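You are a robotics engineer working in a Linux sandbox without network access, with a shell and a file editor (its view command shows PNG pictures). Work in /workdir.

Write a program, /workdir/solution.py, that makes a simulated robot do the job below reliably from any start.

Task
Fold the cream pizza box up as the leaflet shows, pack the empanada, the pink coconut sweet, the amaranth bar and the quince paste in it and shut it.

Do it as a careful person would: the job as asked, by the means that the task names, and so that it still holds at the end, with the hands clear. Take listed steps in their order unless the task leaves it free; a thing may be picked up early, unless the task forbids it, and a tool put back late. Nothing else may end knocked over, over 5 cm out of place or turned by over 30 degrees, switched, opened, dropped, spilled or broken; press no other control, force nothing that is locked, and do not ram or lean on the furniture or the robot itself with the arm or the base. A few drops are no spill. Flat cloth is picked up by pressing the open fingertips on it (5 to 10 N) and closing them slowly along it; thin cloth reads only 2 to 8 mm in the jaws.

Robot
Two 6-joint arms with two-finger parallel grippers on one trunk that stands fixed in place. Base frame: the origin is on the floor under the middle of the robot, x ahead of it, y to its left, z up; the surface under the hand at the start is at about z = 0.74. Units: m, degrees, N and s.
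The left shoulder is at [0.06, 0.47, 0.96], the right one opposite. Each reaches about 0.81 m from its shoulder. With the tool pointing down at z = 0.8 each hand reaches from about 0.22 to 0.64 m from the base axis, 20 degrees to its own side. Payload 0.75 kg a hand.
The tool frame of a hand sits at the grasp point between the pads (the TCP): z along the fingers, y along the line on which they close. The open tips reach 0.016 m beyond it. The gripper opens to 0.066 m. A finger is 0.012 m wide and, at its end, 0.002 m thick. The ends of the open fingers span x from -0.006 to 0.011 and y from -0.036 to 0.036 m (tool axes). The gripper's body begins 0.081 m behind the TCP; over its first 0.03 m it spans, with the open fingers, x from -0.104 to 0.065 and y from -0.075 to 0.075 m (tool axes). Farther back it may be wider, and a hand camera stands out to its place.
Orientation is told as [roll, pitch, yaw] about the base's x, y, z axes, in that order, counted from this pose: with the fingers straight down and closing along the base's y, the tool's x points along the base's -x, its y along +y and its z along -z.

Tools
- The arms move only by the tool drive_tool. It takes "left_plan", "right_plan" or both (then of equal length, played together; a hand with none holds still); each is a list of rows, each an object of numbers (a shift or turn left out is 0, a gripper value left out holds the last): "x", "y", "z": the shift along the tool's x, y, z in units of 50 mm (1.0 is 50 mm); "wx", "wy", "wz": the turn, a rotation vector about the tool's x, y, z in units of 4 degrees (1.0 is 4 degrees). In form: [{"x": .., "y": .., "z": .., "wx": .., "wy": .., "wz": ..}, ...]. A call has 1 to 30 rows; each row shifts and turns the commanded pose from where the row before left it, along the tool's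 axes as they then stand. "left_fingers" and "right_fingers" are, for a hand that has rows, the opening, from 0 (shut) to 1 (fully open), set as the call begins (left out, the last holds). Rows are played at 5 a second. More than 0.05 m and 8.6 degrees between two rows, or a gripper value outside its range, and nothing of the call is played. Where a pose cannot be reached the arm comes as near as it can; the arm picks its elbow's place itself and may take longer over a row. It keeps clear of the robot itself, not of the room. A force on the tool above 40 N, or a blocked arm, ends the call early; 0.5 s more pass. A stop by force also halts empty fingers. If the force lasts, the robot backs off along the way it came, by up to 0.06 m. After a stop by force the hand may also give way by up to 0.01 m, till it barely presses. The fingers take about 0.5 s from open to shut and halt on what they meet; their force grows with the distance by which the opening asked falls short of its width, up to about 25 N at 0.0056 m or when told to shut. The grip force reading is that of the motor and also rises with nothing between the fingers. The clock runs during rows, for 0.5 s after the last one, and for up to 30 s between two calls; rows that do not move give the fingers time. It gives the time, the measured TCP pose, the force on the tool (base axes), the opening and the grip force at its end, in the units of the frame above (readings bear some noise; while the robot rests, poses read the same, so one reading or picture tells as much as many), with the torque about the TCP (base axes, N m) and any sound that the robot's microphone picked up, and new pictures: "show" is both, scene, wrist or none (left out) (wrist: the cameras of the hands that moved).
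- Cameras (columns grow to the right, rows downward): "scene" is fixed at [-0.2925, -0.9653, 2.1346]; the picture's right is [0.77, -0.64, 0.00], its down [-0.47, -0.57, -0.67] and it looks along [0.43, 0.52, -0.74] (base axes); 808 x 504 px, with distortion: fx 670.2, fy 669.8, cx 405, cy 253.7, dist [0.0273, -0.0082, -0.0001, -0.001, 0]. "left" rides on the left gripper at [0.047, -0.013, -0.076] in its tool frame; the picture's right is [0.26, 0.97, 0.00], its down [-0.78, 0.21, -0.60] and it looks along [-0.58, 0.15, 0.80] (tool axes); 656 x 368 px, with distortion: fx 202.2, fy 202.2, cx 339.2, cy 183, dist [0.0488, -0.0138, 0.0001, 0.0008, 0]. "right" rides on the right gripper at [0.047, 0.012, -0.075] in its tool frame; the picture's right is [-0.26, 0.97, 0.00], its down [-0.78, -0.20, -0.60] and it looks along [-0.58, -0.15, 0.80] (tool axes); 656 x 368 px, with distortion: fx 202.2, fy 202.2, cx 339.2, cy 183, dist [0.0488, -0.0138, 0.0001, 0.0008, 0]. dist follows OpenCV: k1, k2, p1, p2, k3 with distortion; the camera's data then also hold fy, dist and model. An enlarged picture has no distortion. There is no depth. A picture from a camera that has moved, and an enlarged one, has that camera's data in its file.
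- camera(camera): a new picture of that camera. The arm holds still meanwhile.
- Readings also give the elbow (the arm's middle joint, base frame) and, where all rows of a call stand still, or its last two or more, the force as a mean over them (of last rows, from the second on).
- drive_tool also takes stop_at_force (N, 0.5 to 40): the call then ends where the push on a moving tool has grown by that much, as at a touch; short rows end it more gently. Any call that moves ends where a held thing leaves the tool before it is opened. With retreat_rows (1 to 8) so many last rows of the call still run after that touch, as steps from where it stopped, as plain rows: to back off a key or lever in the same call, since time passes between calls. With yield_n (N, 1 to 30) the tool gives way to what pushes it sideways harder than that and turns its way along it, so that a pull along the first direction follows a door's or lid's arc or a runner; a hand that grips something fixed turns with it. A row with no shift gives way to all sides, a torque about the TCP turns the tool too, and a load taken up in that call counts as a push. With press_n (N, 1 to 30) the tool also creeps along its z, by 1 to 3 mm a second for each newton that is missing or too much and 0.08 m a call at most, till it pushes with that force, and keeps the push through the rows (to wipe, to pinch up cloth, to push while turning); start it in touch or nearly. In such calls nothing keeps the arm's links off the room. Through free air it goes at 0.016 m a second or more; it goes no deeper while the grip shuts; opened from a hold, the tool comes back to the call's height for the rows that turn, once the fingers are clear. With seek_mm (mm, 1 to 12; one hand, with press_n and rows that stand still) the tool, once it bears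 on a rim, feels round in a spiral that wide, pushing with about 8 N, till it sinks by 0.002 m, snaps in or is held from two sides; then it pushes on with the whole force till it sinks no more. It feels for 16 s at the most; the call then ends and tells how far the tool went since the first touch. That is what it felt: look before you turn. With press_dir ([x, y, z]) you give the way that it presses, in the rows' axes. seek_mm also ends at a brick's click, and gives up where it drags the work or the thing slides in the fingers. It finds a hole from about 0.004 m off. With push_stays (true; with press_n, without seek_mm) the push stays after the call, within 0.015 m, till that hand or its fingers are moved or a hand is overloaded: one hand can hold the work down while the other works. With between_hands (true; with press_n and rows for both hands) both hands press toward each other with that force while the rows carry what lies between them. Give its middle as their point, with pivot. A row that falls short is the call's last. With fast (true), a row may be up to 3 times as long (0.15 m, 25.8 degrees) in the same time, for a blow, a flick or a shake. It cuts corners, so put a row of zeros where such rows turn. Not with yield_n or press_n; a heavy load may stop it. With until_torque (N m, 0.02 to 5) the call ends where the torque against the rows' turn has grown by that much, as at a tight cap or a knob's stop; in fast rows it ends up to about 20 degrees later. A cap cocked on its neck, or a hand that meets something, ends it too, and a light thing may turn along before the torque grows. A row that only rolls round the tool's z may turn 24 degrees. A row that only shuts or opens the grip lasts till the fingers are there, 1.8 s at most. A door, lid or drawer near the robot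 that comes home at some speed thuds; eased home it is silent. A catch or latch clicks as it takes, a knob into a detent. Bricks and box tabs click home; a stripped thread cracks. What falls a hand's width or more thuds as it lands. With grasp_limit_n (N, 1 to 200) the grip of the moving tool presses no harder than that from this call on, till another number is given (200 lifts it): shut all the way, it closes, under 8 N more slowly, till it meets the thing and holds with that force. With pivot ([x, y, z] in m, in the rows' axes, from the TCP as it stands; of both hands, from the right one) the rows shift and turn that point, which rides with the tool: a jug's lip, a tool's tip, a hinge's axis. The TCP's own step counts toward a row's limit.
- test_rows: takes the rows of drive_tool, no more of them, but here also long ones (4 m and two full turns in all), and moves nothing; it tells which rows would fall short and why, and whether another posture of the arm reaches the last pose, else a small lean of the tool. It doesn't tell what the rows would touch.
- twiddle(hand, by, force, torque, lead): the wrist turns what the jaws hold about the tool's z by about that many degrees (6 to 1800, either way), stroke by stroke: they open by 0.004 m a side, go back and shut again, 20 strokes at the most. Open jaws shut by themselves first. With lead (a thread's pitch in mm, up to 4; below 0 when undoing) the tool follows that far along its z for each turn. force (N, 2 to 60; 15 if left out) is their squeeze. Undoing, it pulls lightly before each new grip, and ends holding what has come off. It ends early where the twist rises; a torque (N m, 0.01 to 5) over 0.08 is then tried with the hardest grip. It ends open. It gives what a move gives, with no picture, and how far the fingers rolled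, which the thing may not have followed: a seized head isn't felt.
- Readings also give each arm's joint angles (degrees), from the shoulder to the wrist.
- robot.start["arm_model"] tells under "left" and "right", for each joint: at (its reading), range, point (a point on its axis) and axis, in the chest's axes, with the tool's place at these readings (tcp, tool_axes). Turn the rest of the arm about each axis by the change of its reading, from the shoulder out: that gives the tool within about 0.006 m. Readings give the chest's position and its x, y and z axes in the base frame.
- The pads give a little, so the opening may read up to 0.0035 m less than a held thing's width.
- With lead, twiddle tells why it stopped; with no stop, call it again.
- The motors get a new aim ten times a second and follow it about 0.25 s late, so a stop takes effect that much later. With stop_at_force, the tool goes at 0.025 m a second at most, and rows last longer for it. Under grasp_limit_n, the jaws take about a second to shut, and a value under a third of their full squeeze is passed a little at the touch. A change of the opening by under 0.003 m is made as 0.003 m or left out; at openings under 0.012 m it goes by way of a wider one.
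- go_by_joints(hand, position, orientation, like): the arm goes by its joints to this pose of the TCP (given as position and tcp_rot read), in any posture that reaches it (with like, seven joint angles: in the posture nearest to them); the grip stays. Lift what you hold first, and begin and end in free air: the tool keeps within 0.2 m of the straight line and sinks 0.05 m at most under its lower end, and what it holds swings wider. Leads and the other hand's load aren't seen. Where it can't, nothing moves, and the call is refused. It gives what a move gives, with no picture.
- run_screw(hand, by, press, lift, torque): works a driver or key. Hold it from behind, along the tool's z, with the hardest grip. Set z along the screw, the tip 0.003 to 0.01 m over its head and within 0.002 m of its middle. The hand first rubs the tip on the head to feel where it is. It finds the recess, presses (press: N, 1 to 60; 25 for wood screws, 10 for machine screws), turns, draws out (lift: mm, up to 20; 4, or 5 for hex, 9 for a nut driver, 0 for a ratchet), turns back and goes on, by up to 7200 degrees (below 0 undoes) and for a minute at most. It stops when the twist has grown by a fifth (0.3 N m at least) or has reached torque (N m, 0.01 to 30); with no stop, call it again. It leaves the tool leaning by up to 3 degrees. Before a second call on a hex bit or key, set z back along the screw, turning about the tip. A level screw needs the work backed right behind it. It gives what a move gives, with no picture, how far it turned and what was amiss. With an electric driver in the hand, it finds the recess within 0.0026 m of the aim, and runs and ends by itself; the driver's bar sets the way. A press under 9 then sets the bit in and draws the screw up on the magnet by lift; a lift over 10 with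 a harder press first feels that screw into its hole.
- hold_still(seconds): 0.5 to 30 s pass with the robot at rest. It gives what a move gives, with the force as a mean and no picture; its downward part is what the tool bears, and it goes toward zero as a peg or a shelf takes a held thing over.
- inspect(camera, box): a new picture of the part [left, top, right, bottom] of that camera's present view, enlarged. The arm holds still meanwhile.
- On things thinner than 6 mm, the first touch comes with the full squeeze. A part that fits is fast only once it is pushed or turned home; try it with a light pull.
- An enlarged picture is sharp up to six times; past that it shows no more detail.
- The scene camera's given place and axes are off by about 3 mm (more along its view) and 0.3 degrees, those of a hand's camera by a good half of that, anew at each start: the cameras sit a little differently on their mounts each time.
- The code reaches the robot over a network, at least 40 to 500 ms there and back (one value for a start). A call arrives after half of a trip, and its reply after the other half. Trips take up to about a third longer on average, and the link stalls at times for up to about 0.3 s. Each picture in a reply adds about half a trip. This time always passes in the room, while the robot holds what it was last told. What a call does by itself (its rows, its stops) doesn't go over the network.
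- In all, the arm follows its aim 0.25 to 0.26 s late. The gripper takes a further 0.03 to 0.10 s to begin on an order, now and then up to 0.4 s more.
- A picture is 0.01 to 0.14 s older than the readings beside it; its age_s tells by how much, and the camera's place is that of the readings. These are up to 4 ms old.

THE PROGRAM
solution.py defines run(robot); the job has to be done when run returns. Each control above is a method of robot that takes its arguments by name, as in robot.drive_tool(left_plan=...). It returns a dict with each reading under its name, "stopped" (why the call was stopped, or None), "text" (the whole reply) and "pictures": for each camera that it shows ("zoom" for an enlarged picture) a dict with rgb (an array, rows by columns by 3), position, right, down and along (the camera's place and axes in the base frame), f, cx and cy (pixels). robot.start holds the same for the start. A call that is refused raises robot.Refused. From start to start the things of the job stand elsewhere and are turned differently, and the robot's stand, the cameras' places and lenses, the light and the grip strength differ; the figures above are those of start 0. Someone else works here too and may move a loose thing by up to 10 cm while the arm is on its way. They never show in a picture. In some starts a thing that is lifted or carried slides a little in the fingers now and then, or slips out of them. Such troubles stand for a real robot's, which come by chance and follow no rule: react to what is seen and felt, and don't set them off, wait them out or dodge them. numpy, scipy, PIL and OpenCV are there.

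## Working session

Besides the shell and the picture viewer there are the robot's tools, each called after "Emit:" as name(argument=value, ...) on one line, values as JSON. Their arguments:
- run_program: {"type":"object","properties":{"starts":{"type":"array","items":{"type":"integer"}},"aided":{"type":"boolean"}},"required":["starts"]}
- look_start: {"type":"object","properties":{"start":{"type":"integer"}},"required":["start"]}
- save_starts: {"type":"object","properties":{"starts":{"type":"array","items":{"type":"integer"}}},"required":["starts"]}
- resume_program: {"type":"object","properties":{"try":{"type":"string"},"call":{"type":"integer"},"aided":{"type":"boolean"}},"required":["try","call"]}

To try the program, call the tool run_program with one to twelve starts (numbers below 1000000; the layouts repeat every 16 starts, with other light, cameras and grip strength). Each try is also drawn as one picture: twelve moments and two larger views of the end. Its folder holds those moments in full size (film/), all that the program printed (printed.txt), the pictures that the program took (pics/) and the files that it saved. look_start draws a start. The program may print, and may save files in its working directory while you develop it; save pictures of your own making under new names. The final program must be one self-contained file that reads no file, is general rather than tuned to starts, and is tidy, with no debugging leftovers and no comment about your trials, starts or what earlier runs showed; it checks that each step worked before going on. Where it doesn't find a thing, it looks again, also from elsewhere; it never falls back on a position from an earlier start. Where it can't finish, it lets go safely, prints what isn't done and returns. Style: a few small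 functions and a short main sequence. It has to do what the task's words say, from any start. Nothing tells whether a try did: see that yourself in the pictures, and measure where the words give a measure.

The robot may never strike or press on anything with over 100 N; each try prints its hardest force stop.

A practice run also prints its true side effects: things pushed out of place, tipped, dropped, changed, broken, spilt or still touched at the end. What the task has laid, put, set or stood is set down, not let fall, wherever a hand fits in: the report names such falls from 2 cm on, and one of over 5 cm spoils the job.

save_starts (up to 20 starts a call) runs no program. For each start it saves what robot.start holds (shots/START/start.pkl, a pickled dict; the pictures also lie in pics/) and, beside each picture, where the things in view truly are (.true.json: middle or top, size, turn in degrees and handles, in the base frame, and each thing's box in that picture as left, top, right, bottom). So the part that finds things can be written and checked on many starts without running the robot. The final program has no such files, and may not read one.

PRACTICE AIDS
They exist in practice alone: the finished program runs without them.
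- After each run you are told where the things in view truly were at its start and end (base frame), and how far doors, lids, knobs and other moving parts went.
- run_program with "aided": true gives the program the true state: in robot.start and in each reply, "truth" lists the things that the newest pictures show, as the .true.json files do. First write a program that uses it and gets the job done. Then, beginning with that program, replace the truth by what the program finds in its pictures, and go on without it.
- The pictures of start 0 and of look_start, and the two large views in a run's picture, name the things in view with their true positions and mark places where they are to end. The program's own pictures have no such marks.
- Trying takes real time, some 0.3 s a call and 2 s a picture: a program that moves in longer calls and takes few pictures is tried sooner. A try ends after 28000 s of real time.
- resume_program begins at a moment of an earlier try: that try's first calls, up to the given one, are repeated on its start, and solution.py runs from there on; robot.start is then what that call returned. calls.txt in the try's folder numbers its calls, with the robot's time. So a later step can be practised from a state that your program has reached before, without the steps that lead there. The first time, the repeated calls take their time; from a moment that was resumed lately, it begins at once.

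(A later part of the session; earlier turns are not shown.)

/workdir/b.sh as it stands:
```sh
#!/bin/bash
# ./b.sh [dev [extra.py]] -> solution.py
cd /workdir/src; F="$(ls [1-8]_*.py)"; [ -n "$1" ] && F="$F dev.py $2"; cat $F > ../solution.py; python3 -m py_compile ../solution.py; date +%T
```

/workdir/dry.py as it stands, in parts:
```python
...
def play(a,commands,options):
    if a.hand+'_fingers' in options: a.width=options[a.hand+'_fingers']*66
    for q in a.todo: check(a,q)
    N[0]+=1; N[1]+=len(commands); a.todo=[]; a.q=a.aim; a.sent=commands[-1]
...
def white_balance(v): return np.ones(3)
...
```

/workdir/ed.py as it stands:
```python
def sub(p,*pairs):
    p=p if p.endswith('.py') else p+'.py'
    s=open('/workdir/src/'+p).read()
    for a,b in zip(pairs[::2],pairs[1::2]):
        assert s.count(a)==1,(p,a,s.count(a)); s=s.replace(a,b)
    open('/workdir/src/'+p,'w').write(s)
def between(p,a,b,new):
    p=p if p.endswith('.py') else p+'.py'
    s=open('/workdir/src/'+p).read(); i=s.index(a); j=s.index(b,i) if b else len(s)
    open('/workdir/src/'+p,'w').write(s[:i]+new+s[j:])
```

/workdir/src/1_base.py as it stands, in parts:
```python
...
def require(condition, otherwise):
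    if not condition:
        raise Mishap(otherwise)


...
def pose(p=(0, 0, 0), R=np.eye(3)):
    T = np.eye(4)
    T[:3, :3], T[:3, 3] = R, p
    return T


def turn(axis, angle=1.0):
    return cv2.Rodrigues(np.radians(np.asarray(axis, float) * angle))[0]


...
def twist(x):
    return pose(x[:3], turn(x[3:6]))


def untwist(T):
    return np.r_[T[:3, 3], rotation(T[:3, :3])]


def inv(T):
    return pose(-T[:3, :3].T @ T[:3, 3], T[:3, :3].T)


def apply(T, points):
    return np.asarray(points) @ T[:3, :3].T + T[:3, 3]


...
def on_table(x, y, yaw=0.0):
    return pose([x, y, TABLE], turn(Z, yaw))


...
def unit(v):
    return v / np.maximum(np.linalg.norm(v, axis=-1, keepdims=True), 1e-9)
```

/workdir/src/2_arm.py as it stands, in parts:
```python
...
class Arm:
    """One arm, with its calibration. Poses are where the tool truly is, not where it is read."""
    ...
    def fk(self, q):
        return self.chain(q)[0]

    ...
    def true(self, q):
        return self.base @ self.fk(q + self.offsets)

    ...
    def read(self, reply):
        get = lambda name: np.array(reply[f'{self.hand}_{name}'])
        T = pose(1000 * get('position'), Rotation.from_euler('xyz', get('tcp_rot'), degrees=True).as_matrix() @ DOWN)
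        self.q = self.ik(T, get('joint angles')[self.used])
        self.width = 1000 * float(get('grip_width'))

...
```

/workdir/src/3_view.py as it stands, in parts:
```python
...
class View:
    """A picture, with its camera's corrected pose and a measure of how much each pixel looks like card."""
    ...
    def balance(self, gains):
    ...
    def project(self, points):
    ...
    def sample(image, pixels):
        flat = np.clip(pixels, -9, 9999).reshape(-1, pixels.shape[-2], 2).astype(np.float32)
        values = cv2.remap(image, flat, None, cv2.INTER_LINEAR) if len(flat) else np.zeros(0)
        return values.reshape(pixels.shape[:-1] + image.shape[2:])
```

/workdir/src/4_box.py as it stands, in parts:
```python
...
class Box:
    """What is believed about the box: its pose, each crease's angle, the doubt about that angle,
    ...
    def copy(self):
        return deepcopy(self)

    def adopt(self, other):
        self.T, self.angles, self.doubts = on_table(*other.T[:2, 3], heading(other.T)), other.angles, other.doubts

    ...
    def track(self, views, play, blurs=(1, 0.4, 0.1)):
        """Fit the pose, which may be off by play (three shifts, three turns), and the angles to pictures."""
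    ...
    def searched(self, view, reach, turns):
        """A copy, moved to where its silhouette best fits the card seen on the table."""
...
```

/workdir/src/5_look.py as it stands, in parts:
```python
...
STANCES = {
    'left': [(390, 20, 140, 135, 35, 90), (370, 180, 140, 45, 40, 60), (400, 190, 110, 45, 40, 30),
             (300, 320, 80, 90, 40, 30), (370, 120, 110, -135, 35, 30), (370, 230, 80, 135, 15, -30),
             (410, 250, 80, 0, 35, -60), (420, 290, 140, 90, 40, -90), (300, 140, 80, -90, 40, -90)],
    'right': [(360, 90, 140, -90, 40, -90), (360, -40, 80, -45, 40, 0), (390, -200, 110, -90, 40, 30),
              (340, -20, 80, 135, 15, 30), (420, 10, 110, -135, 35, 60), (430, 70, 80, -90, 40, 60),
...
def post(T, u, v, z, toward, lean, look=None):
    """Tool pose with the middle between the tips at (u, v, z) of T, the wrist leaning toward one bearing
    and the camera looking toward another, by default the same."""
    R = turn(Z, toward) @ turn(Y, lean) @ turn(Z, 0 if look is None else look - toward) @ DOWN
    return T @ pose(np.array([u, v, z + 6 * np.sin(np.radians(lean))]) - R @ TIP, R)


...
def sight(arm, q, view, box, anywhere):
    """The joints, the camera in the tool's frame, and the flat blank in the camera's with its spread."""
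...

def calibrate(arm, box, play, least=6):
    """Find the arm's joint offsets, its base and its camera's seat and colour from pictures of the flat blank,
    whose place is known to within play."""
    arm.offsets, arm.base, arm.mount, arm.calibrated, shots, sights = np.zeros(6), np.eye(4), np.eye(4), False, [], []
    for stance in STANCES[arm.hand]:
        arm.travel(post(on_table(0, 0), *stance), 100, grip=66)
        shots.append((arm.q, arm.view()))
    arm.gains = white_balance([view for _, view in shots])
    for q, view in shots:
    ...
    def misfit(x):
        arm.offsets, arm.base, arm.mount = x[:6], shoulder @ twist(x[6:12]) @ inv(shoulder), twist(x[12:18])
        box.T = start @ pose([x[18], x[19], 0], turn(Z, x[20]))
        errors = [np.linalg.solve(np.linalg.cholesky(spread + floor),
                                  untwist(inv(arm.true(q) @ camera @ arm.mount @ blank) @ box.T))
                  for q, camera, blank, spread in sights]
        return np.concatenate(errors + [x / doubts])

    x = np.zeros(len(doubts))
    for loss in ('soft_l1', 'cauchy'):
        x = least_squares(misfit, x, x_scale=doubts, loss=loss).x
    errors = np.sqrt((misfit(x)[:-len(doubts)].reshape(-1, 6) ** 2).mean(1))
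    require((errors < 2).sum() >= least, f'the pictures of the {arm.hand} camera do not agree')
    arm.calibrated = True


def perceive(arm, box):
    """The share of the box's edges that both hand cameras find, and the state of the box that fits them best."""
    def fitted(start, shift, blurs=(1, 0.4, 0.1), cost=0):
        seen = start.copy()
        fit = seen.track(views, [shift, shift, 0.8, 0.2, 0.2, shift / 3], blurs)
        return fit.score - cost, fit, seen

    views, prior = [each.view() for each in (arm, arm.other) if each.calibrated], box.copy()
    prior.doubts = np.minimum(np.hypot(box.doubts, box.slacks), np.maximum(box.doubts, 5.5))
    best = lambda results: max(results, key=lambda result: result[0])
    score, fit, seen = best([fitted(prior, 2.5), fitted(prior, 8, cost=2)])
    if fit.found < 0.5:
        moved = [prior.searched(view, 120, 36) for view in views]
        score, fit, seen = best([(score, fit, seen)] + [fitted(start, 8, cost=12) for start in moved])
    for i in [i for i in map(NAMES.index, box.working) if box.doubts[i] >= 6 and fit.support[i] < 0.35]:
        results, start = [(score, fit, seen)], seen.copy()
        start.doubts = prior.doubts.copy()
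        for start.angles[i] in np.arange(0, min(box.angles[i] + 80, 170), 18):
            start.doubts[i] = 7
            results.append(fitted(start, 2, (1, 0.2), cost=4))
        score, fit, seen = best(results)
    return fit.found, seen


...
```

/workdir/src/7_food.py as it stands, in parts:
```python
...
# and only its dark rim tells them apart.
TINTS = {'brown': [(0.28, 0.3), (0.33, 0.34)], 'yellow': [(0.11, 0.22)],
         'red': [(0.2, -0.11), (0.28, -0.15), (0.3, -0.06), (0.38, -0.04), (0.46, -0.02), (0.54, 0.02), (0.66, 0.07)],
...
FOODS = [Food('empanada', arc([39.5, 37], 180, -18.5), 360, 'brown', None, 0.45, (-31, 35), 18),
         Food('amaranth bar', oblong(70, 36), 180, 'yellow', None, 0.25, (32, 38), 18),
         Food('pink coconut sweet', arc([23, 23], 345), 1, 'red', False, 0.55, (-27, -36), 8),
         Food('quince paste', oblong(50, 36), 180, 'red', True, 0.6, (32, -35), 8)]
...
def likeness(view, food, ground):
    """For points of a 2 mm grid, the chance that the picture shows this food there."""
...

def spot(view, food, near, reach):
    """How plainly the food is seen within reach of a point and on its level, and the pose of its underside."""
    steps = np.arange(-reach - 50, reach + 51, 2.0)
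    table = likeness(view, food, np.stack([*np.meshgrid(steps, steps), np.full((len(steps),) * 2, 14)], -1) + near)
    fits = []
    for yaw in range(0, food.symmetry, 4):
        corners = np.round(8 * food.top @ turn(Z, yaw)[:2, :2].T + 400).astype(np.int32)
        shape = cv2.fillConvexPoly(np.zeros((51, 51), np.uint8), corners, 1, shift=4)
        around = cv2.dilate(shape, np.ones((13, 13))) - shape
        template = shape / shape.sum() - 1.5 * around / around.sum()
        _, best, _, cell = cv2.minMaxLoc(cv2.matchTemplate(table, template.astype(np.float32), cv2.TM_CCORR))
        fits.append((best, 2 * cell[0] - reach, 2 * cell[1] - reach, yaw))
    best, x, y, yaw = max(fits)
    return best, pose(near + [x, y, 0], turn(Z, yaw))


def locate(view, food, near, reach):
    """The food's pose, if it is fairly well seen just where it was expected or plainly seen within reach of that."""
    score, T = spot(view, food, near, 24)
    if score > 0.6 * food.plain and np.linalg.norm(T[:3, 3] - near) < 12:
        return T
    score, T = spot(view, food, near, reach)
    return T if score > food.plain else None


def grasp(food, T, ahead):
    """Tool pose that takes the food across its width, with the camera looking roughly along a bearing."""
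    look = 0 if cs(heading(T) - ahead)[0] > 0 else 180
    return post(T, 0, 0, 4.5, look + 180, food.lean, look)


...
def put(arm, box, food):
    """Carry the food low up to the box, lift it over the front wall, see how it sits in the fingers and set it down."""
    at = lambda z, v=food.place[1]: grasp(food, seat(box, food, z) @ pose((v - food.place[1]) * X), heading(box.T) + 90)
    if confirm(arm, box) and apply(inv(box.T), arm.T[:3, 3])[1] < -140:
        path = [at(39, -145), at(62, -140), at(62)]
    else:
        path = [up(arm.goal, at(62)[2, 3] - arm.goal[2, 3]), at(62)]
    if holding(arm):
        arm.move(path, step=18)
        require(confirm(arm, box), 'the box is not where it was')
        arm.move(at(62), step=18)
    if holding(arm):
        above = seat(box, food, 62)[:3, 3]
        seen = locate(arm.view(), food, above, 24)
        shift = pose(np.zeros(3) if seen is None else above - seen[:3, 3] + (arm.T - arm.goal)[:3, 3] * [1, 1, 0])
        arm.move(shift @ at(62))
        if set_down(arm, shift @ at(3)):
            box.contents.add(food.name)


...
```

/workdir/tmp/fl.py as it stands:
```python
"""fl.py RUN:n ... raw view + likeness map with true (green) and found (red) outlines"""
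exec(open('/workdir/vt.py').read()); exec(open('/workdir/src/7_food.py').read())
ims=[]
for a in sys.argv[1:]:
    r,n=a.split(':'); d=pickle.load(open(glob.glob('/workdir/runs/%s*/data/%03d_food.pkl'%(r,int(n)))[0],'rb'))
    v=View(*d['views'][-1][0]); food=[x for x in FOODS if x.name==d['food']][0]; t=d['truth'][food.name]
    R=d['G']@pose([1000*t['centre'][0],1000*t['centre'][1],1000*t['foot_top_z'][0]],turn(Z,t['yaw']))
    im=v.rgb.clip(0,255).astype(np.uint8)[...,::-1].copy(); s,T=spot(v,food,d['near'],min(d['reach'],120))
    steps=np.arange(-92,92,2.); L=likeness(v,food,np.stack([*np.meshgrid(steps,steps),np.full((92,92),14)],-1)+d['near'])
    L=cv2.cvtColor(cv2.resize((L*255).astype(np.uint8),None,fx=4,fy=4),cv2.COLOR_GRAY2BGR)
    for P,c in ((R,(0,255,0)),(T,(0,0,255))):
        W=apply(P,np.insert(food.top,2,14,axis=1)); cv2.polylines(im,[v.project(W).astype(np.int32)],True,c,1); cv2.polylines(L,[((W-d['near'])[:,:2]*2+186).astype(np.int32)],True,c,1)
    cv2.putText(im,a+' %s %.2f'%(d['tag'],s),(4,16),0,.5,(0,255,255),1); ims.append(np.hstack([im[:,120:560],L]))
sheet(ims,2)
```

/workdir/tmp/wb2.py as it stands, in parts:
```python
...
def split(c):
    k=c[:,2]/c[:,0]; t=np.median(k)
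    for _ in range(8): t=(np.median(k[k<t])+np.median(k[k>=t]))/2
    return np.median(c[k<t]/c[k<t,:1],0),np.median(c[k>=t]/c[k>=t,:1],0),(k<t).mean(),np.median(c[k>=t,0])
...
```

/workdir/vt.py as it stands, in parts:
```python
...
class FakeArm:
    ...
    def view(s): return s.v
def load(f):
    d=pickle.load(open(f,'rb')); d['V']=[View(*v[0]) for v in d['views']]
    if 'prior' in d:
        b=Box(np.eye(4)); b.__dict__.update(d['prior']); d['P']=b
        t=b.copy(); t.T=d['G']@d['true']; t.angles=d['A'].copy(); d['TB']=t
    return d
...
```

View /workdir/tmp/a.png

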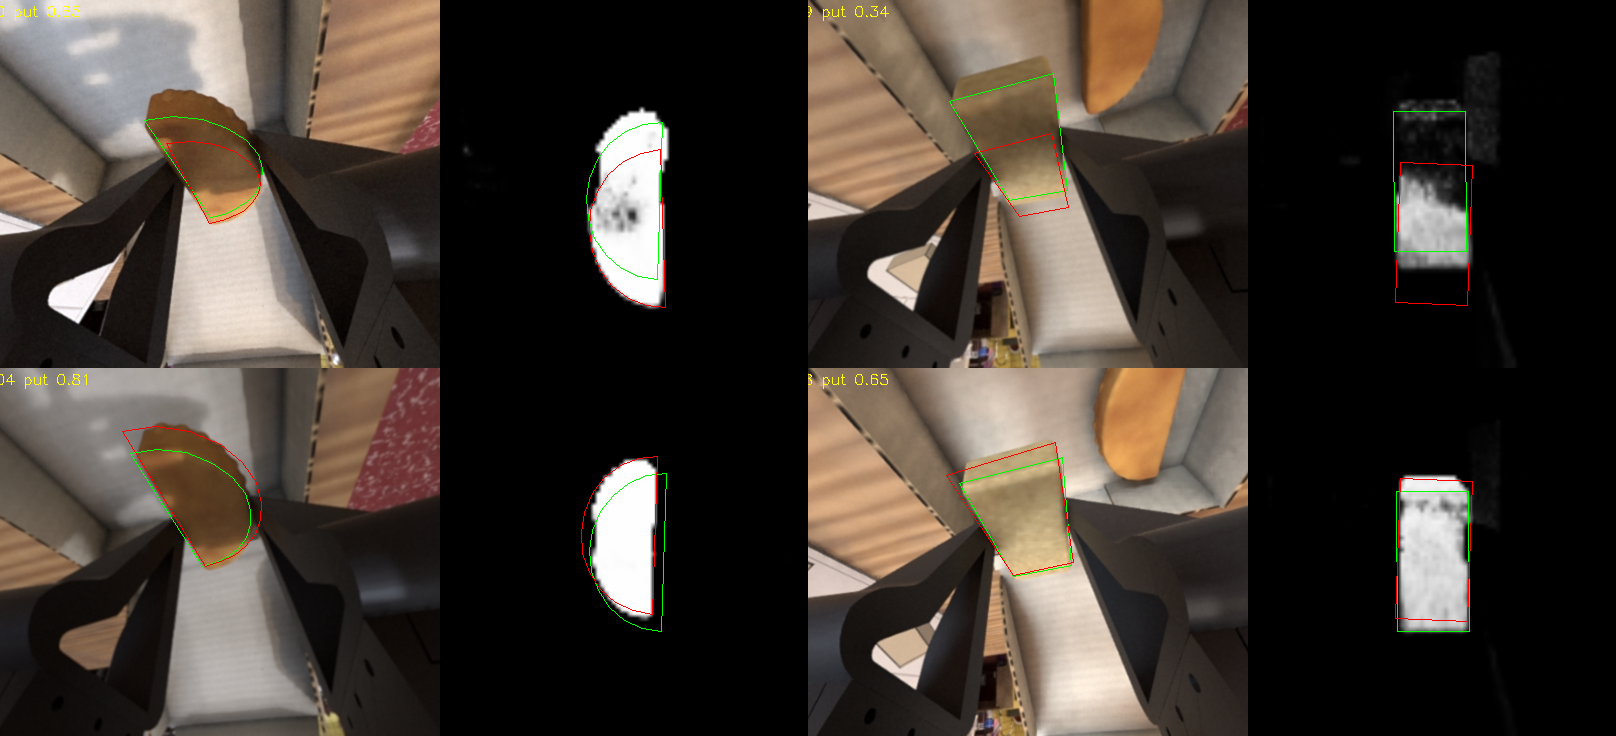

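```bash
cd /workdir && cat > tmp/ti.py <<'EOF'
exec(open('/workdir/vt.py').read()); exec(open('/workdir/src/7_food.py').read())
food=FOODS[1]; A=[];W=[];E=[]
for f in sorted(glob.glob('/workdir/runs/07[14]*/data/*food.pkl')):
    d=pickle.load(open(f,'rb')); v=View(*d['views'][-1][0]); img=cv2.GaussianBlur(v.rgb,(0,0),1)
    def tints(P):
        px=v.project(P)[None]; ok=(v.sample(v.clear,px)[0]>.99)&(apply(inv(v.T),P)[:,2]>25); c=v.sample(img,px)[0][ok]
        return np.c_[(c[:,0]-c[:,1])/(c[:,0]+2),(c[:,1]-c[:,2])/(c[:,0]+2),c[:,0]]
    for name,L,sz in (('amaranth bar',A,(28,12)),('empanada',E,(18,8))):
        t=d['truth'].get(name)
        if d['food']==name and t:
            R=d['G']@pose([1000*t['centre'][0],1000*t['centre'][1],1000*t['foot_top_z'][0]],turn(Z,t['yaw']))
            if np.linalg.norm(R[:3,3]-d['near'])<30: L.append(tints(apply(R,np.c_[np.random.uniform(-1,1,(200,2))*sz,np.full(200,19)])))
    if d['tag']=='hover':
        P=np.c_[np.random.uniform([300,-420],[600,-100],(400,2)),np.full(400,745)]
        ok=np.all([np.linalg.norm(P[:,:2]-1000*np.array(d['truth'][x.name]['centre'][:2]),axis=1)>62 for x in FOODS if x.name in d['truth']],axis=0); W.append(tints(P[ok]))
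import itertools
for n,L in (('amar',A),('empa',E),('ground',W)):
    L=np.vstack(L); H,_,_=np.histogram2d(L[:,0],L[:,1],[np.arange(0.04,.40,.03),np.arange(.11,.42,.03)]); print(n,len(L),'rows r-g from .04, cols g-b from .11 step .03 (per mille)'); print((1000*H/len(L)).round().astype(int))
EOF
python3 tmp/ti.py
```

```text
amar 14781 rows r-g from .04, cols g-b from .11 step .03 (per mille)
[[  0   0   0   6   0   0   0   0   0   0]
 [  0   1  16  29   4   0   0   0   0   0]
 [  0   0  55 464   5   0   0   0   0   0]
 [  0   0   9 295  41   0   0   0   0   0]
 [  0   0   0   9  33   1   0   0   0   0]
 [  0   0   0   0   8   3   0   0   0   0]
 [  0   0   0   0   0   0   0   0   0   0]
 [  0   0   0   0   0   0   0   0   0   0]
 [  0   0   0   0   0   0   0   0   0   0]
 [  0   0   0   0   0   0   0   0   0   0]
 [  0   0   0   0   0   0   0   0   0   0]
 [  0   0   0   0   0   0   0   0   0   0]]
empa 14447 rows r-g from .04, cols g-b from .11 step .03 (per mille)
[[  0   0   0   0   0   0   0   0   0   0]
 [  0   0   0   0   0   0   0   0   1   0]
 [  0   0   0   0   0   0   0   1   0   0]
 [  0   0   0   0   0   0   0   2   0   0]
 [  0   0   0   0   0   0   7   2   0   0]
 [  0   0   0   0   0   1  13   1   0   0]
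 [  0   0   0   0   0   2   9   0   0   0]
 [  0   0   0   0  12  76 137   0   0   0]
 [  0   0   0   0  36 457 130   0   0   0]
 [  0   0   0   0  16  79   8   0   0   0]
 [  0   0   0   0   0   6   2   0   0   0]
 [  0   0   0   0   0   0   0   0   0   0]]
ground 25126 rows r-g from .04, cols g-b from .11 step .03 (per mille)
[[  0   0   0   0   0   0   0   0   0   0]
 [  0   0   0   0   0   0   0   0   0   0]
 [  0   1   1   0   0   0   0   0   0   0]
 [  3  11  17   0   0   0   0   0   0   0]
 [  9  15  79  20   0   0   0   0   0   0]
 [ 10  75 154  38   0   0   0   0   0   0]
 [  4  76 249  62   0   0   0   0   0   0]
 [  0  11  61  29   0   0   0   0   0   0]
 [  0   0   3   2   0   0   0   0   0   0]
 [  0   0   0   0   0   0   0   0   0   0]
 [  0   0   0   0   0   0   0   0   0   0]
 [  0   0   0   0   0   0   0   0   0   0]]
```

```bash
cd /workdir && cp src/7_food.py tmp/7_old.py && cat > tmp/e.py <<'EOF'
from ed import *
between('7_food', 'def spot(', 'def grasp(', '''def spot(view, food, near, reach):
    """How plainly the food is seen within reach of a point and on its level, and the pose of its underside.
    The outline that is sought is the one it would have from the camera if it lay at that point."""
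    steps = np.arange(-reach - 70, reach + 71, 2.0)
    table = likeness(view, food, np.stack([*np.meshgrid(steps, steps), np.full((len(steps),) * 2, 10)], -1) + near)
    eye, fits = view.T[:3, 3] - near, []
    for yaw in range(0, food.symmetry, 4):
        top = food.top @ turn(Z, yaw)[:2, :2].T
        corners = np.vstack([eye[:2] + (top - eye[:2]) * (eye[2] - 10) / (eye[2] - z) for z in (2, 19)])
        hull = cv2.convexHull(np.round(8 * corners + 560).astype(np.int32))
        shape = cv2.fillConvexPoly(np.zeros((71, 71), np.uint8), hull, 1, shift=4)
        around = cv2.dilate(shape, np.ones((13, 13))) - shape
        template = shape / shape.sum() - 1.5 * around / around.sum()
        _, best, _, cell = cv2.minMaxLoc(cv2.matchTemplate(table, template.astype(np.float32), cv2.TM_CCORR))
        fits.append((best, 2 * cell[0] - reach, 2 * cell[1] - reach, yaw))
    best, x, y, yaw = max(fits)
    return best, pose(near + [x, y, 0], turn(Z, yaw))


def locate(view, food, near, reach):
    """The food's pose, if it is fairly well seen just where it was expected or plainly seen within reach of that."""
    score, T = spot(view, food, near, 24)
    if score > 0.6 * food.plain and np.linalg.norm(T[:3, 3] - near) < 12:
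        return T
    score, T = spot(view, food, spot(view, food, near, reach)[1][:3, 3], 16)
    return T if score > food.plain else None


''')
sub('7_food', "'yellow': [(0.11, 0.22)]", "'yellow': [(0.11, 0.22), (0.145, 0.23), (0.18, 0.255)]")
EOF
PYTHONPATH=. python3 tmp/e.py; cat > tmp/fe.py <<'EOF'
"""fe.py FILE RUNS: error of locate and scores per food and use"""
import os; os.environ['OMP_NUM_THREADS']=os.environ['OPENBLAS_NUM_THREADS']='1'
exec(open('/workdir/vt.py').read()); exec(open(sys.argv[1]).read()); cv2.setNumThreads(1)
from collections import defaultdict
from multiprocessing import Pool
def one(f):
    d=pickle.load(open(f,'rb')); food=[x for x in FOODS if x.name==d['food']][0]; t=d['truth'].get(food.name)
    if t is None: return
    R=d['G']@pose([1000*t['centre'][0],1000*t['centre'][1],1000*t['foot_top_z'][0]],turn(Z,t['yaw'])); v=View(*d['views'][-1][0]); near=d['near']
    if np.abs(R[:2,3]-near[:2]).max()>d['reach']: return
    vis=v.sample(v.clear,v.project(apply(R,np.insert(food.top*.7,2,20,axis=1)))[None]).mean()
    T=locate(v,food,near,d['reach']); ts=spot(v,food,np.r_[R[:2,3],near[2]],10)[0]
    e=np.full(3,np.nan) if T is None else untwist(inv(R)@T)[[0,1,5]]; e[2]=(e[2]+90)%180-90 if food.symmetry>1 else 0
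    pts=np.vstack([v.project(apply(R,np.insert(food.top*1.15,2,z,axis=1))) for z in (0,21)])
    if apply(inv(v.T),R[:3,3])[2]>25: cv2.fillConvexPoly(v.clear,cv2.convexHull(pts.clip(-3000,3000).astype(np.int32)),0)
    fs=spot(v,food,spot(v,food,near,d['reach'])[1][:3,3],16)[0]
    return (food.name[:4],d['tag']+'0'*(d['reach']>200)),f.split('/')[3][:3]+'_'+f.split('start')[1].split('/')[0]+':'+f[-12:-9],ts,fs,e,vis
files=[f for a in sys.argv[2:] for f in sorted(glob.glob(f'/workdir/runs/{a}*/data/*food.pkl'))]
G=defaultdict(list)
for r in filter(None,Pool(2).map(one,files,4)): G[r[0]].append(r)
for k in sorted(G):
    L=G[k]; t=sorted([r for r in L if r[5]>.9],key=lambda r:r[2]); f=max(L,key=lambda r:r[3]); E=np.array([r[4] for r in L]); w=L[np.nanargmax(np.hypot(*E[:,:2].T))]
    print(*k,len(L),'none',np.isnan(E[:,0]).sum(),'true %.2f(%s) %.2f med %.2f'%(t[0][2],t[0][1],t[1][2],np.median([r[2] for r in t])),'false %.2f(%s)'%(f[3],f[1]),'rms',np.sqrt(np.nanmean(E**2,0)),'max',w[4].round(),w[1])
EOF
timeout 280 python3 tmp/fe.py tmp/7_old.py 071 074; echo; timeout 280 python3 tmp/fe.py src/7_food.py 071 074
```

```text
amar hover 21 none 0 true 0.36(071_51:102) 0.39 med 0.61 false 0.05(071_37:108) rms [1.8 1.4 1.4] max [ 4. -1.  4.] 071_37:096
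amar hover0 20 none 0 true 0.45(071_37:107) 0.49 med 0.59 false 0.11(071_51:101) rms [1.8 3.  1.9] max [-2. -5.  1.] 071_24:101
amar packed 36 none 0 true 0.43(071_37:112) 0.44 med 0.62 false 0.09(071_37:106) rms [1.6 1.1 2. ] max [ 4.  1. -0.] 074_57:150
amar put 17 none 0 true 0.31(071_37:111) 0.32 med 0.47 false 0.02(071_37:099) rms [7.2 1.2 2.3] max [26. -2.  2.] 071_37:099
empa hover 18 none 0 true 0.53(071_51:096) 0.86 med 0.88 false 0.05(071_18:087) rms [2.4 1.2 1.6] max [-7.  1.  1.] 071_18:101
empa hover0 20 none 2 true 0.65(071_44:091) 0.66 med 0.83 false 0.24(071_37:089) rms [3.6 2.5 6.6] max [-11.   1.   1.] 071_18:100
empa packed 37 none 1 true 0.70(071_51:100) 0.86 med 0.88 false 0.18(074_54:113) rms [2.2 1.4 2. ] max [-3.  3.  1.] 074_61:105
empa put 18 none 0 true 0.62(071_18:090) 0.71 med 0.79 false 0.07(071_24:093) rms [5.4 2.2 1.5] max [15. -2. -4.] 071_18:090
pink hover 17 none 0 true 0.88(071_51:112) 0.92 med 0.93 false 0.04(071_46:107) rms [1.3 1.4 0. ] max [ 4. -0.  0.] 074_54:101
pink hover0 22 none 6 true 0.50(071_51:108) 0.77 med 0.92 false 0.44(071_51:111) rms [3.1 2.1 0. ] max [ 7. -3.  0.] 074_54:100
pink packed 32 none 0 true 0.69(074_54:115) 0.73 med 0.90 false 0.53(071_51:126) rms [1.4 1.5 0. ] max [3. 0. 0.] 071_44:108
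pink put 16 none 0 true 0.75(071_18:116) 0.79 med 0.84 false 0.00(071_37:117) rms [3.1 2.5 0. ] max [ 8. -4.  0.] 074_54:104
quin hover 16 none 0 true 0.85(074_63:139) 0.88 med 0.89 false 0.58(074_63:139) rms [1.1 1.3 1.9] max [ 2.  2. -3.] 071_51:118
quin hover0 16 none 0 true 0.85(074_58:103) 0.86 med 0.87 false 0.57(071_18:118) rms [2.1 2.1 1.9] max [-1. -6. -2.] 074_54:106
quin packed 34 none 2 true 0.32(071_51:127) 0.49 med 0.90 false 0.00(071_18:123) rms [1.8 0.9 1.7] max [-8.  0.  4.] 074_24:155

amar hover 21 none 0 true 0.43(074_57:131) 0.45 med 0.59 false 0.17(074_55:094) rms [2.7 1.2 1.7] max [-9.  3. -1.] 071_37:108
amar hover0 20 none 0 true 0.46(074_48:103) 0.47 med 0.50 false 0.17(071_33:094) rms [2.  4.8 2.8] max [-3. -9. -3.] 071_24:107
amar packed 36 none 0 true 0.39(074_57:150) 0.48 med 0.64 false 0.12(071_37:106) rms [2.  1.1 3.4] max [-4.  2.  0.] 074_61:111
amar put 17 none 0 true 0.45(071_18:110) 0.47 med 0.58 false 0.02(071_37:099) rms [2.9 2.2 3.7] max [-7. -0. -1.] 074_52:096
empa hover 18 none 1 true 0.19(071_51:096) 0.76 med 0.90 false 0.03(071_37:090) rms [1.9 1.3 2.9] max [-5. -1. -7.] 071_18:101
empa hover0 20 none 2 true 0.52(071_51:095) 0.69 med 0.90 false 0.15(071_37:089) rms [3.  2.1 2.5] max [-11.  -3.   5.] 071_18:100
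empa packed 37 none 1 true 0.35(071_51:100) 0.76 med 0.83 false 0.14(074_54:113) rms [1.9 1.4 4.3] max [-5. -2.  5.] 071_18:093
empa put 18 none 0 true 0.66(074_61:104) 0.68 med 0.79 false 0.06(071_24:093) rms [3.3 1.7 5.8] max [9. 1. 0.] 071_27:103
pink hover 17 none 0 true 0.76(074_54:101) 0.77 med 0.82 false 0.02(071_46:107) rms [2.2 2.6 0. ] max [-0.  5.  0.] 071_51:112
pink hover0 22 none 6 true 0.43(071_51:108) 0.66 med 0.84 false 0.35(071_51:111) rms [2.1 2.  0. ] max [ 5. -1.  0.] 074_54:100
pink packed 32 none 0 true 0.65(074_54:115) 0.68 med 0.83 false 0.43(074_58:112) rms [1.8 1.8 0. ] max [3. 3. 0.] 071_51:116
pink put 16 none 0 true 0.58(074_54:104) 0.63 med 0.70 false 0.00(071_18:116) rms [6.2 4.6 0. ] max [16. -4.  0.] 074_54:104
quin hover 16 none 0 true 0.74(074_63:139) 0.75 med 0.77 false 0.62(074_63:139) rms [2.3 0.9 3.7] max [ 4.  0. -3.] 071_27:118
quin hover0 16 none 0 true 0.63(074_61:118) 0.65 med 0.71 false 0.64(071_18:118) rms [ 1.6  2.1 10.5] max [ 1. -7. -2.] 074_54:106
quin packed 34 none 3 true 0.33(071_51:127) 0.46 med 0.80 false 0.00(074_58:113) rms [ 2.1  2.9 14.9] max [  1. -15.  80.] 074_54:116Traceback (most recent call last):
  File "/workdir/tmp/fe.py", line 23, in <module>
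    print(*k,len(L),'none',np.isnan(E[:,0]).sum(),'true %.2f(%s) %.2f med %.2f'%(t[0][2],t[0][1],t[1][2],np.median([r[2] for r in t])),'false %.2f(%s)'%(f[3],f[1]),'rms',np.sqrt(np.nanmean(E**2,0)),'max',w[4].round(),w[1])
                                                                                                 ~^^^
IndexError: list index out of range
Traceback (most recent call last):
  File "/workdir/tmp/fe.py", line 23, in <module>
    print(*k,len(L),'none',np.isnan(E[:,0]).sum(),'true %.2f(%s) %.2f med %.2f'%(t[0][2],t[0][1],t[1][2],np.median([r[2] for r in t])),'false %.2f(%s)'%(f[3],f[1]),'rms',np.sqrt(np.nanmean(E**2,0)),'max',w[4].round(),w[1])
                                                                                                 ~^^^
IndexError: list index out of range
```

```bash
cd /workdir && cp tmp/7_old.py src/7_food.py && cat > tmp/e.py <<'EOF'
from ed import *
sub('7_food', "TINTS = {'brown': [(0.28, 0.3), (0.33, 0.34)], 'yellow': [(0.11, 0.22)],", "TINTS = {'brown': [(0.19, 0.32), (0.28, 0.3), (0.33, 0.34)], 'yellow': [(0.11, 0.22), (0.16, 0.245)],",
'''        shift = pose(np.zeros(3) if seen is None else above - seen[:3, 3] + (arm.T - arm.goal)[:3, 3] * [1, 1, 0])
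''', '''        slip = np.zeros(3) if seen is None else (seen[:3, 3] - above - (arm.T - arm.goal)[:3, 3]) * [1, 1, 0]
        shift = pose(-unit(slip) * max(np.linalg.norm(slip) - 7, 0))
''')
EOF
PYTHONPATH=. python3 tmp/e.py; sed -i 's/t=sorted(\[r for r in L if r\[5\]>.9\],key=lambda r:r\[2\])/t=sorted([r for r in L if r[5]>.9] or L,key=lambda r:r[2])*2/; s/fs=spot(v,food,spot(v,food,near,d\[.reach.\])\[1\]\[:3,3\],16)\[0\]/fs=spot(v,food,near,d["reach"])[0]/' tmp/fe.py; timeout 280 python3 tmp/fe.py src/7_food.py 071 074
```

```text
amar hover 21 none 0 true 0.44(074_57:131) 0.46 med 0.64 false 0.13(071_33:095) rms [1.7 1.2 1.4] max [-5.  1. -1.] 071_37:108
amar hover0 20 none 0 true 0.43(074_61:106) 0.45 med 0.56 false 0.14(071_33:094) rms [1.8 2.7 1.8] max [-5.  3. -5.] 071_37:107
amar packed 36 none 0 true 0.44(074_57:150) 0.55 med 0.66 false 0.08(071_37:106) rms [2.1 1.  1.7] max [ 4.  1. -0.] 074_57:150
amar put 17 none 0 true 0.40(071_18:110) 0.47 med 0.60 false 0.01(071_37:099) rms [3.3 1.  1.9] max [6. 0. 1.] 074_58:095
empa hover 18 none 0 true 0.85(071_51:096) 0.86 med 0.88 false 0.05(071_44:092) rms [2.3 1.4 1.6] max [-7.  1.  1.] 071_18:101
empa hover0 20 none 2 true 0.65(071_44:091) 0.67 med 0.83 false 0.23(071_37:089) rms [3.5 2.5 6.3] max [-11.   1.   1.] 071_18:100
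empa packed 37 none 1 true 0.83(071_51:100) 0.85 med 0.88 false 0.15(074_54:113) rms [2.2 1.4 2. ] max [-3.  3.  1.] 074_61:105
empa put 18 none 0 true 0.62(071_18:090) 0.71 med 0.79 false 0.02(074_24:131) rms [5.4 2.2 1.5] max [15. -2. -4.] 071_18:090
pink hover 17 none 0 true 0.88(071_51:112) 0.92 med 0.93 false 0.04(071_46:107) rms [1.3 1.4 0. ] max [ 4. -0.  0.] 074_54:101
pink hover0 22 none 6 true 0.50(071_51:108) 0.77 med 0.92 false 0.44(071_51:111) rms [3.1 2.1 0. ] max [ 7. -3.  0.] 074_54:100
pink packed 32 none 0 true 0.69(074_54:115) 0.73 med 0.90 false 0.53(071_51:126) rms [1.4 1.5 0. ] max [3. 0. 0.] 071_44:108
pink put 16 none 0 true 0.75(071_18:116) 0.79 med 0.84 false 0.00(071_18:116) rms [3.1 2.5 0. ] max [ 8. -4.  0.] 074_54:104
quin hover 16 none 0 true 0.85(074_63:139) 0.88 med 0.89 false 0.51(074_63:139) rms [1.1 1.3 1.9] max [ 2.  2. -3.] 071_51:118
quin hover0 16 none 0 true 0.85(074_58:103) 0.86 med 0.87 false 0.57(071_18:118) rms [2.1 2.1 1.9] max [-1. -6. -2.] 074_54:106
quin packed 34 none 2 true 0.32(071_51:127) 0.49 med 0.90 false 0.00(074_58:113) rms [1.8 0.9 1.7] max [-8.  0.  4.] 074_24:155
quin put 16 none 0 true 0.68(074_24:149) 0.68 med 0.68 false 0.00(071_18:122) rms [4.3 2.5 8.4] max [-11.  -4.  -0.] 074_57:146
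```

```bash
cd /workdir; python3 - <<'EOF'
import pickle,glob,numpy as np
for f in sorted(glob.glob('runs/071_start18/data/*cal.pkl')):
    d=pickle.load(open(f,'rb')); print(f[-12:], d['true'][:2,3].round(), np.degrees(np.arctan2(d['true'][1,0],d['true'][0,0])).round())
EOF
grep -E "box[0-9]" runs/071_start18/trace.txt | head -3 | cut -c1-150; head -4 runs/071_start18/log.txt | cut -c1-200; ./b.sh dev
```

```text
/001_cal.pkl [419. 199.] -2.0
/004_cal.pkl [411. 136.] 1.0
/005_cal.pkl [411. 136.] 1.0
/006_cal.pkl [411. 136.] 1.0
/007_cal.pkl [411. 136.] 1.0
  50.6 park:625 r3 +[-103,-436,245.9] -[-39,-454,240.4] w65.9 g0 F[2,1,-1] |F|2/10  box419,199,-2 
  64.9 bring:841 l9 +[-5,314,5.4] -[-5,314,5.4] w0.0 g24 F[11,10,14] |F|20/1  box412,148,0 
  66.1 bring:841 l3 +[-5,314,5.3] -[-5,314,5.3] w0.0 g24 F[11,10,14] |F|21/2  box412,138,1 
cal left [-0.7 -0.  -0.1  5.2  1.1  2.1] [ 0.8  1.4  0.7 -0.1 -0.  -0. ] [-6.6 -8.5 -1. ]
cal left [-0.5  0.1 -0.1  5.3  1.   2.1] [ 0.9  1.2  0.4 -0.1 -0.  -0.1] [-9.7 -9.3 -1.2]
MISHAP the pictures of the left camera do not agree calibrate:668<calibrate_left:1369 
cal left [-0.5  0.2 -0.2  5.2  1.   2.1] [ 0.8  1.2  0.3 -0.1  0.  -0. ] [-9.5 -9.4 -1.2]
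02:10:49
```

```bash
cd /workdir && cat > tmp/cal2.py <<'EOF'
import os; os.environ['OMP_NUM_THREADS']=os.environ['OPENBLAS_NUM_THREADS']='1'
exec(open('/workdir/vt.py').read()); cv2.setNumThreads(1)
from multiprocessing import Pool
src=open('/workdir/src/5_look.py').read(); i=src.index('def calibrate'); j=src.index('def perceive')
exec(src[i:j].replace("    require((errors < 2)","    OUT[:]=[errors, misfit(x)[:-len(doubts)].reshape(-1,6), x]; require((errors < 2)")); OUT=[]
def one(f):
    d=pickle.load(open(f,'rb')); hand=d['views'][0][1]
    class R: start=d['start']
    a=Arm(R,hand); it=iter(d['views']); cur=[0]
    def travel(*x,**k): cur[0]=next(it); a.q=cur[0][2]
    a.travel=travel; a.view=lambda: View(*cur[0][0]); b=Box(d['before']); OUT[:]=[np.zeros(0),0,0]
    try: calibrate(a,b,d['play'],4); ok=''
    except Mishap as e: ok=str(e)
    return '%s %s %s %s'%(f.split('/')[3][:3]+'_'+f.split('start')[1].split('/')[0]+':'+f[-11:-8],hand[0],' '.join('%.1f'%e for e in OUT[0]),ok)
files=[f for a in sys.argv[1:] for f in sorted(glob.glob(f'/workdir/runs/{a}*/data/*cal.pkl'))]
for l in Pool(2).map(one,files,1): print(l)
EOF
timeout 570 python3 tmp/cal2.py 071 074 > tmp/cal2.txt; awk '{n=0;for(i=3;i<=NF;i++) if($i<2 && $i ~ /^[0-9]/) n++; if(n<8) print}' tmp/cal2.txt; wc -l tmp/cal2.txt; head -8 tmp/cal2.txt
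```

```text
071_18:001 l 0.4 0.2 0.4 0.6 0.3 1.4 0.4 
071_18:004 l 0.3 0.3 0.4 0.7 2.3 0.2 2.1 6.3 
071_18:005 l 0.3 0.5 0.2 0.5 2.3 0.1 2.1 5.9 
071_18:006 l 0.3 0.3 0.3 0.5 1.3 0.2 2.0 6.2 
071_27:001 l 0.4 0.3 0.3 0.4 0.4 9.6 0.3 
071_33:004 l 0.2 0.3 0.4 0.6 0.4 0.6 7.8 2.7 
071_51:013 r 0.3 0.3 0.5 0.7 0.5 0.2 9.2 0.5 
074_48:001 l 0.2 1.8 0.4 2.3 0.5 0.2 0.3 0.5 
074_52:005 r 0.2 0.2 0.4 0.6 5.4 2.9 0.2 0.5 0.3 
074_54:007 r 0.4 0.4 0.5 0.7 2.2 0.4 0.5 0.4 
074_61:001 l 0.3 0.3 0.3 0.2 0.4 0.4 12.9 0.2 
074_61:012 l 0.4 0.5 0.2 0.7 0.4 0.2 6.9 0.6 
074_61:017 r 0.2 0.5 2.8 0.5 0.5 0.2 0.3 
53 tmp/cal2.txt
071_18:001 l 0.4 0.2 0.4 0.6 0.3 1.4 0.4 
071_18:004 l 0.3 0.3 0.4 0.7 2.3 0.2 2.1 6.3 
071_18:005 l 0.3 0.5 0.2 0.5 2.3 0.1 2.1 5.9 
071_18:006 l 0.3 0.3 0.3 0.5 1.3 0.2 2.0 6.2 
071_18:007 r 0.2 0.3 0.7 0.6 0.4 0.4 0.4 0.2 0.7 
071_24:001 l 0.5 0.3 0.4 0.3 0.4 0.3 0.6 0.4 0.2 
071_24:006 l 0.5 0.2 0.2 0.3 0.4 0.5 0.3 2.1 0.5 
071_24:007 r 0.4 0.3 0.3 0.6 0.6 0.3 0.7 0.4 0.6 
```

```bash
cd /workdir && cp src/5_look.py tmp/5_old.py && cat > tmp/e.py <<'EOF'
from ed import *
between('5_look', 'def sight(', 'def perceive(', '''def sight(arm, q, view, blank):
    """Fit the blank closely to a picture. If it is plainly seen, give the joints, the camera in the tool's frame,
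    and the blank in the camera's frame with its spread."""
    fit = blank.track([view], [3, 3, 3, 1, 1, 1])
    if fit.found > 0.6 and np.trace(fit.spread[:3, :3]) < 8:
        return q, inv(arm.fk(q)) @ view.read, inv(view.T) @ blank.T, fit.spread
    return None


def adjust(arm, box, place, play, sights):
    """Fit the arm's joint offsets, its base, its camera's seat and the blank, which is within play of a place,
    to the sights; tell how many of them agree."""
    require(len(sights) >= 4, f'the {arm.hand} camera does not make out the blank')
    shoulder = pose(arm.pivots[1])
    doubts = np.r_[[3] * 6, 5, 5, 5, 0.35, 0.35, 0.35, 1.5, 1.5, 1.5, 0.2, 0.2, 0.2, play, play, play / 4]
    floor = np.diag([0.25, 0.25, 0.25, 0.07, 0.07, 0.07]) ** 2

    def misfit(x):
        arm.offsets, arm.base, arm.mount = x[:6], shoulder @ twist(x[6:12]) @ inv(shoulder), twist(x[12:18])
        box.T = place @ pose([x[18], x[19], 0], turn(Z, x[20]))
        errors = [np.linalg.solve(np.linalg.cholesky(spread + floor),
                                  untwist(inv(arm.true(q) @ camera @ arm.mount @ blank) @ box.T))
                  for q, camera, blank, spread in sights]
        return np.concatenate(errors + [x / doubts])

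    x = np.zeros(len(doubts))
    for loss in ('soft_l1', 'cauchy'):
        x = least_squares(misfit, x, x_scale=doubts, loss=loss).x
    errors = np.sqrt((misfit(x)[:-len(doubts)].reshape(-1, 6) ** 2).mean(1))
    return (errors < 2).sum()


def calibrate(arm, box, play, least=6):
    """Calibrate an arm and its camera on the flat blank, whose place is known to within play."""
    arm.offsets, arm.base, arm.mount, arm.calibrated, shots, sights = np.zeros(6), np.eye(4), np.eye(4), False, [], []
    for stance in STANCES[arm.hand]:
        arm.travel(post(on_table(0, 0), *stance), 100, grip=66)
        shots.append((arm.q, arm.view()))
    arm.gains = white_balance([view for _, view in shots])
    for q, view in shots:
        view.balance(arm.gains)
        anywhere = play > 5 and not sights
        blank = box.searched(view, *((240, 180) if anywhere else (60, 12)))
        blank.track([view], [8, 8, 8, 3, 3, 3])
        sights += filter(None, [sight(arm, q, view, blank)])
        if anywhere and sights:
            box.adopt(blank)
    place = box.T
    adjust(arm, box, place, play, sights)
    for q, view in shots:
        view.T = arm.true(q) @ inv(arm.fk(q)) @ view.read @ arm.mount
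    sights = list(filter(None, [sight(arm, q, view, box.copy()) for q, view in shots]))
    require(adjust(arm, box, place, play, sights) >= least, f'the pictures of the {arm.hand} camera do not agree')
    arm.calibrated = True


''')
EOF
PYTHONPATH=. python3 tmp/e.py; python3 - <<'EOF'
s=open('/workdir/tmp/cal2.py').read()
s=s.replace("src.index('def calibrate')","src.index('def adjust')").replace('''replace("    require((errors < 2)","    OUT[:]=[errors, misfit(x)[:-len(doubts)].reshape(-1,6), x]; require((errors < 2)")''','''replace("    return (errors < 2)","    OUT.append((errors,x)); return (errors < 2)")''')
s=s.replace("OUT[:]=[np.zeros(0),0,0]","OUT[:]=[]").replace("for e in OUT[0]),ok)","for e in OUT[-1][0]),ok+' | dq %.2f'%np.abs(OUT[0][1]-OUT[-1][1])[:6].max())")
open('/workdir/tmp/cal2.py','w').write(s)
EOF
timeout 575 python3 tmp/cal2.py 071 074 > tmp/cal3.txt; awk '{n=0;for(i=3;i<=NF-3;i++) if($i<2 && $i ~ /^[0-9]/) n++; if(n<8 || $NF>0.15) print}' tmp/cal3.txt; wc -l tmp/cal3.txt; head -5 tmp/cal3.txt
```

```text
071_27:001 l 0.3 0.4 0.2 0.2 0.1 0.3 0.3 0.2 0.3  | dq 0.25
074_54:007 r 0.3 0.5 0.4 0.5 0.8 2.3 0.3 0.6 0.2  | dq 0.67
074_58:007 r 0.2 0.2 0.5 0.6 0.2 0.4 0.2 0.5 0.2  | dq 0.25
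53 tmp/cal3.txt
071_18:001 l 0.3 0.4 0.2 0.5 0.2 0.4 0.2 0.1 0.3  | dq 0.05
071_18:004 l 0.4 0.3 0.4 0.3 0.4 0.3 0.2 0.3 0.2  | dq 0.14
071_18:005 l 0.4 0.6 0.2 0.5 0.3 0.4 0.3 0.3 0.3  | dq 0.09
071_18:006 l 0.4 0.3 0.3 0.4 0.2 0.5 0.2 0.2 0.1  | dq 0.11
071_18:007 r 0.2 0.3 0.3 0.5 0.4 0.3 0.4 0.2 0.6  | dq 0.02
```

```bash
cd /workdir; ./b.sh dev
```

```text
02:14:36
```

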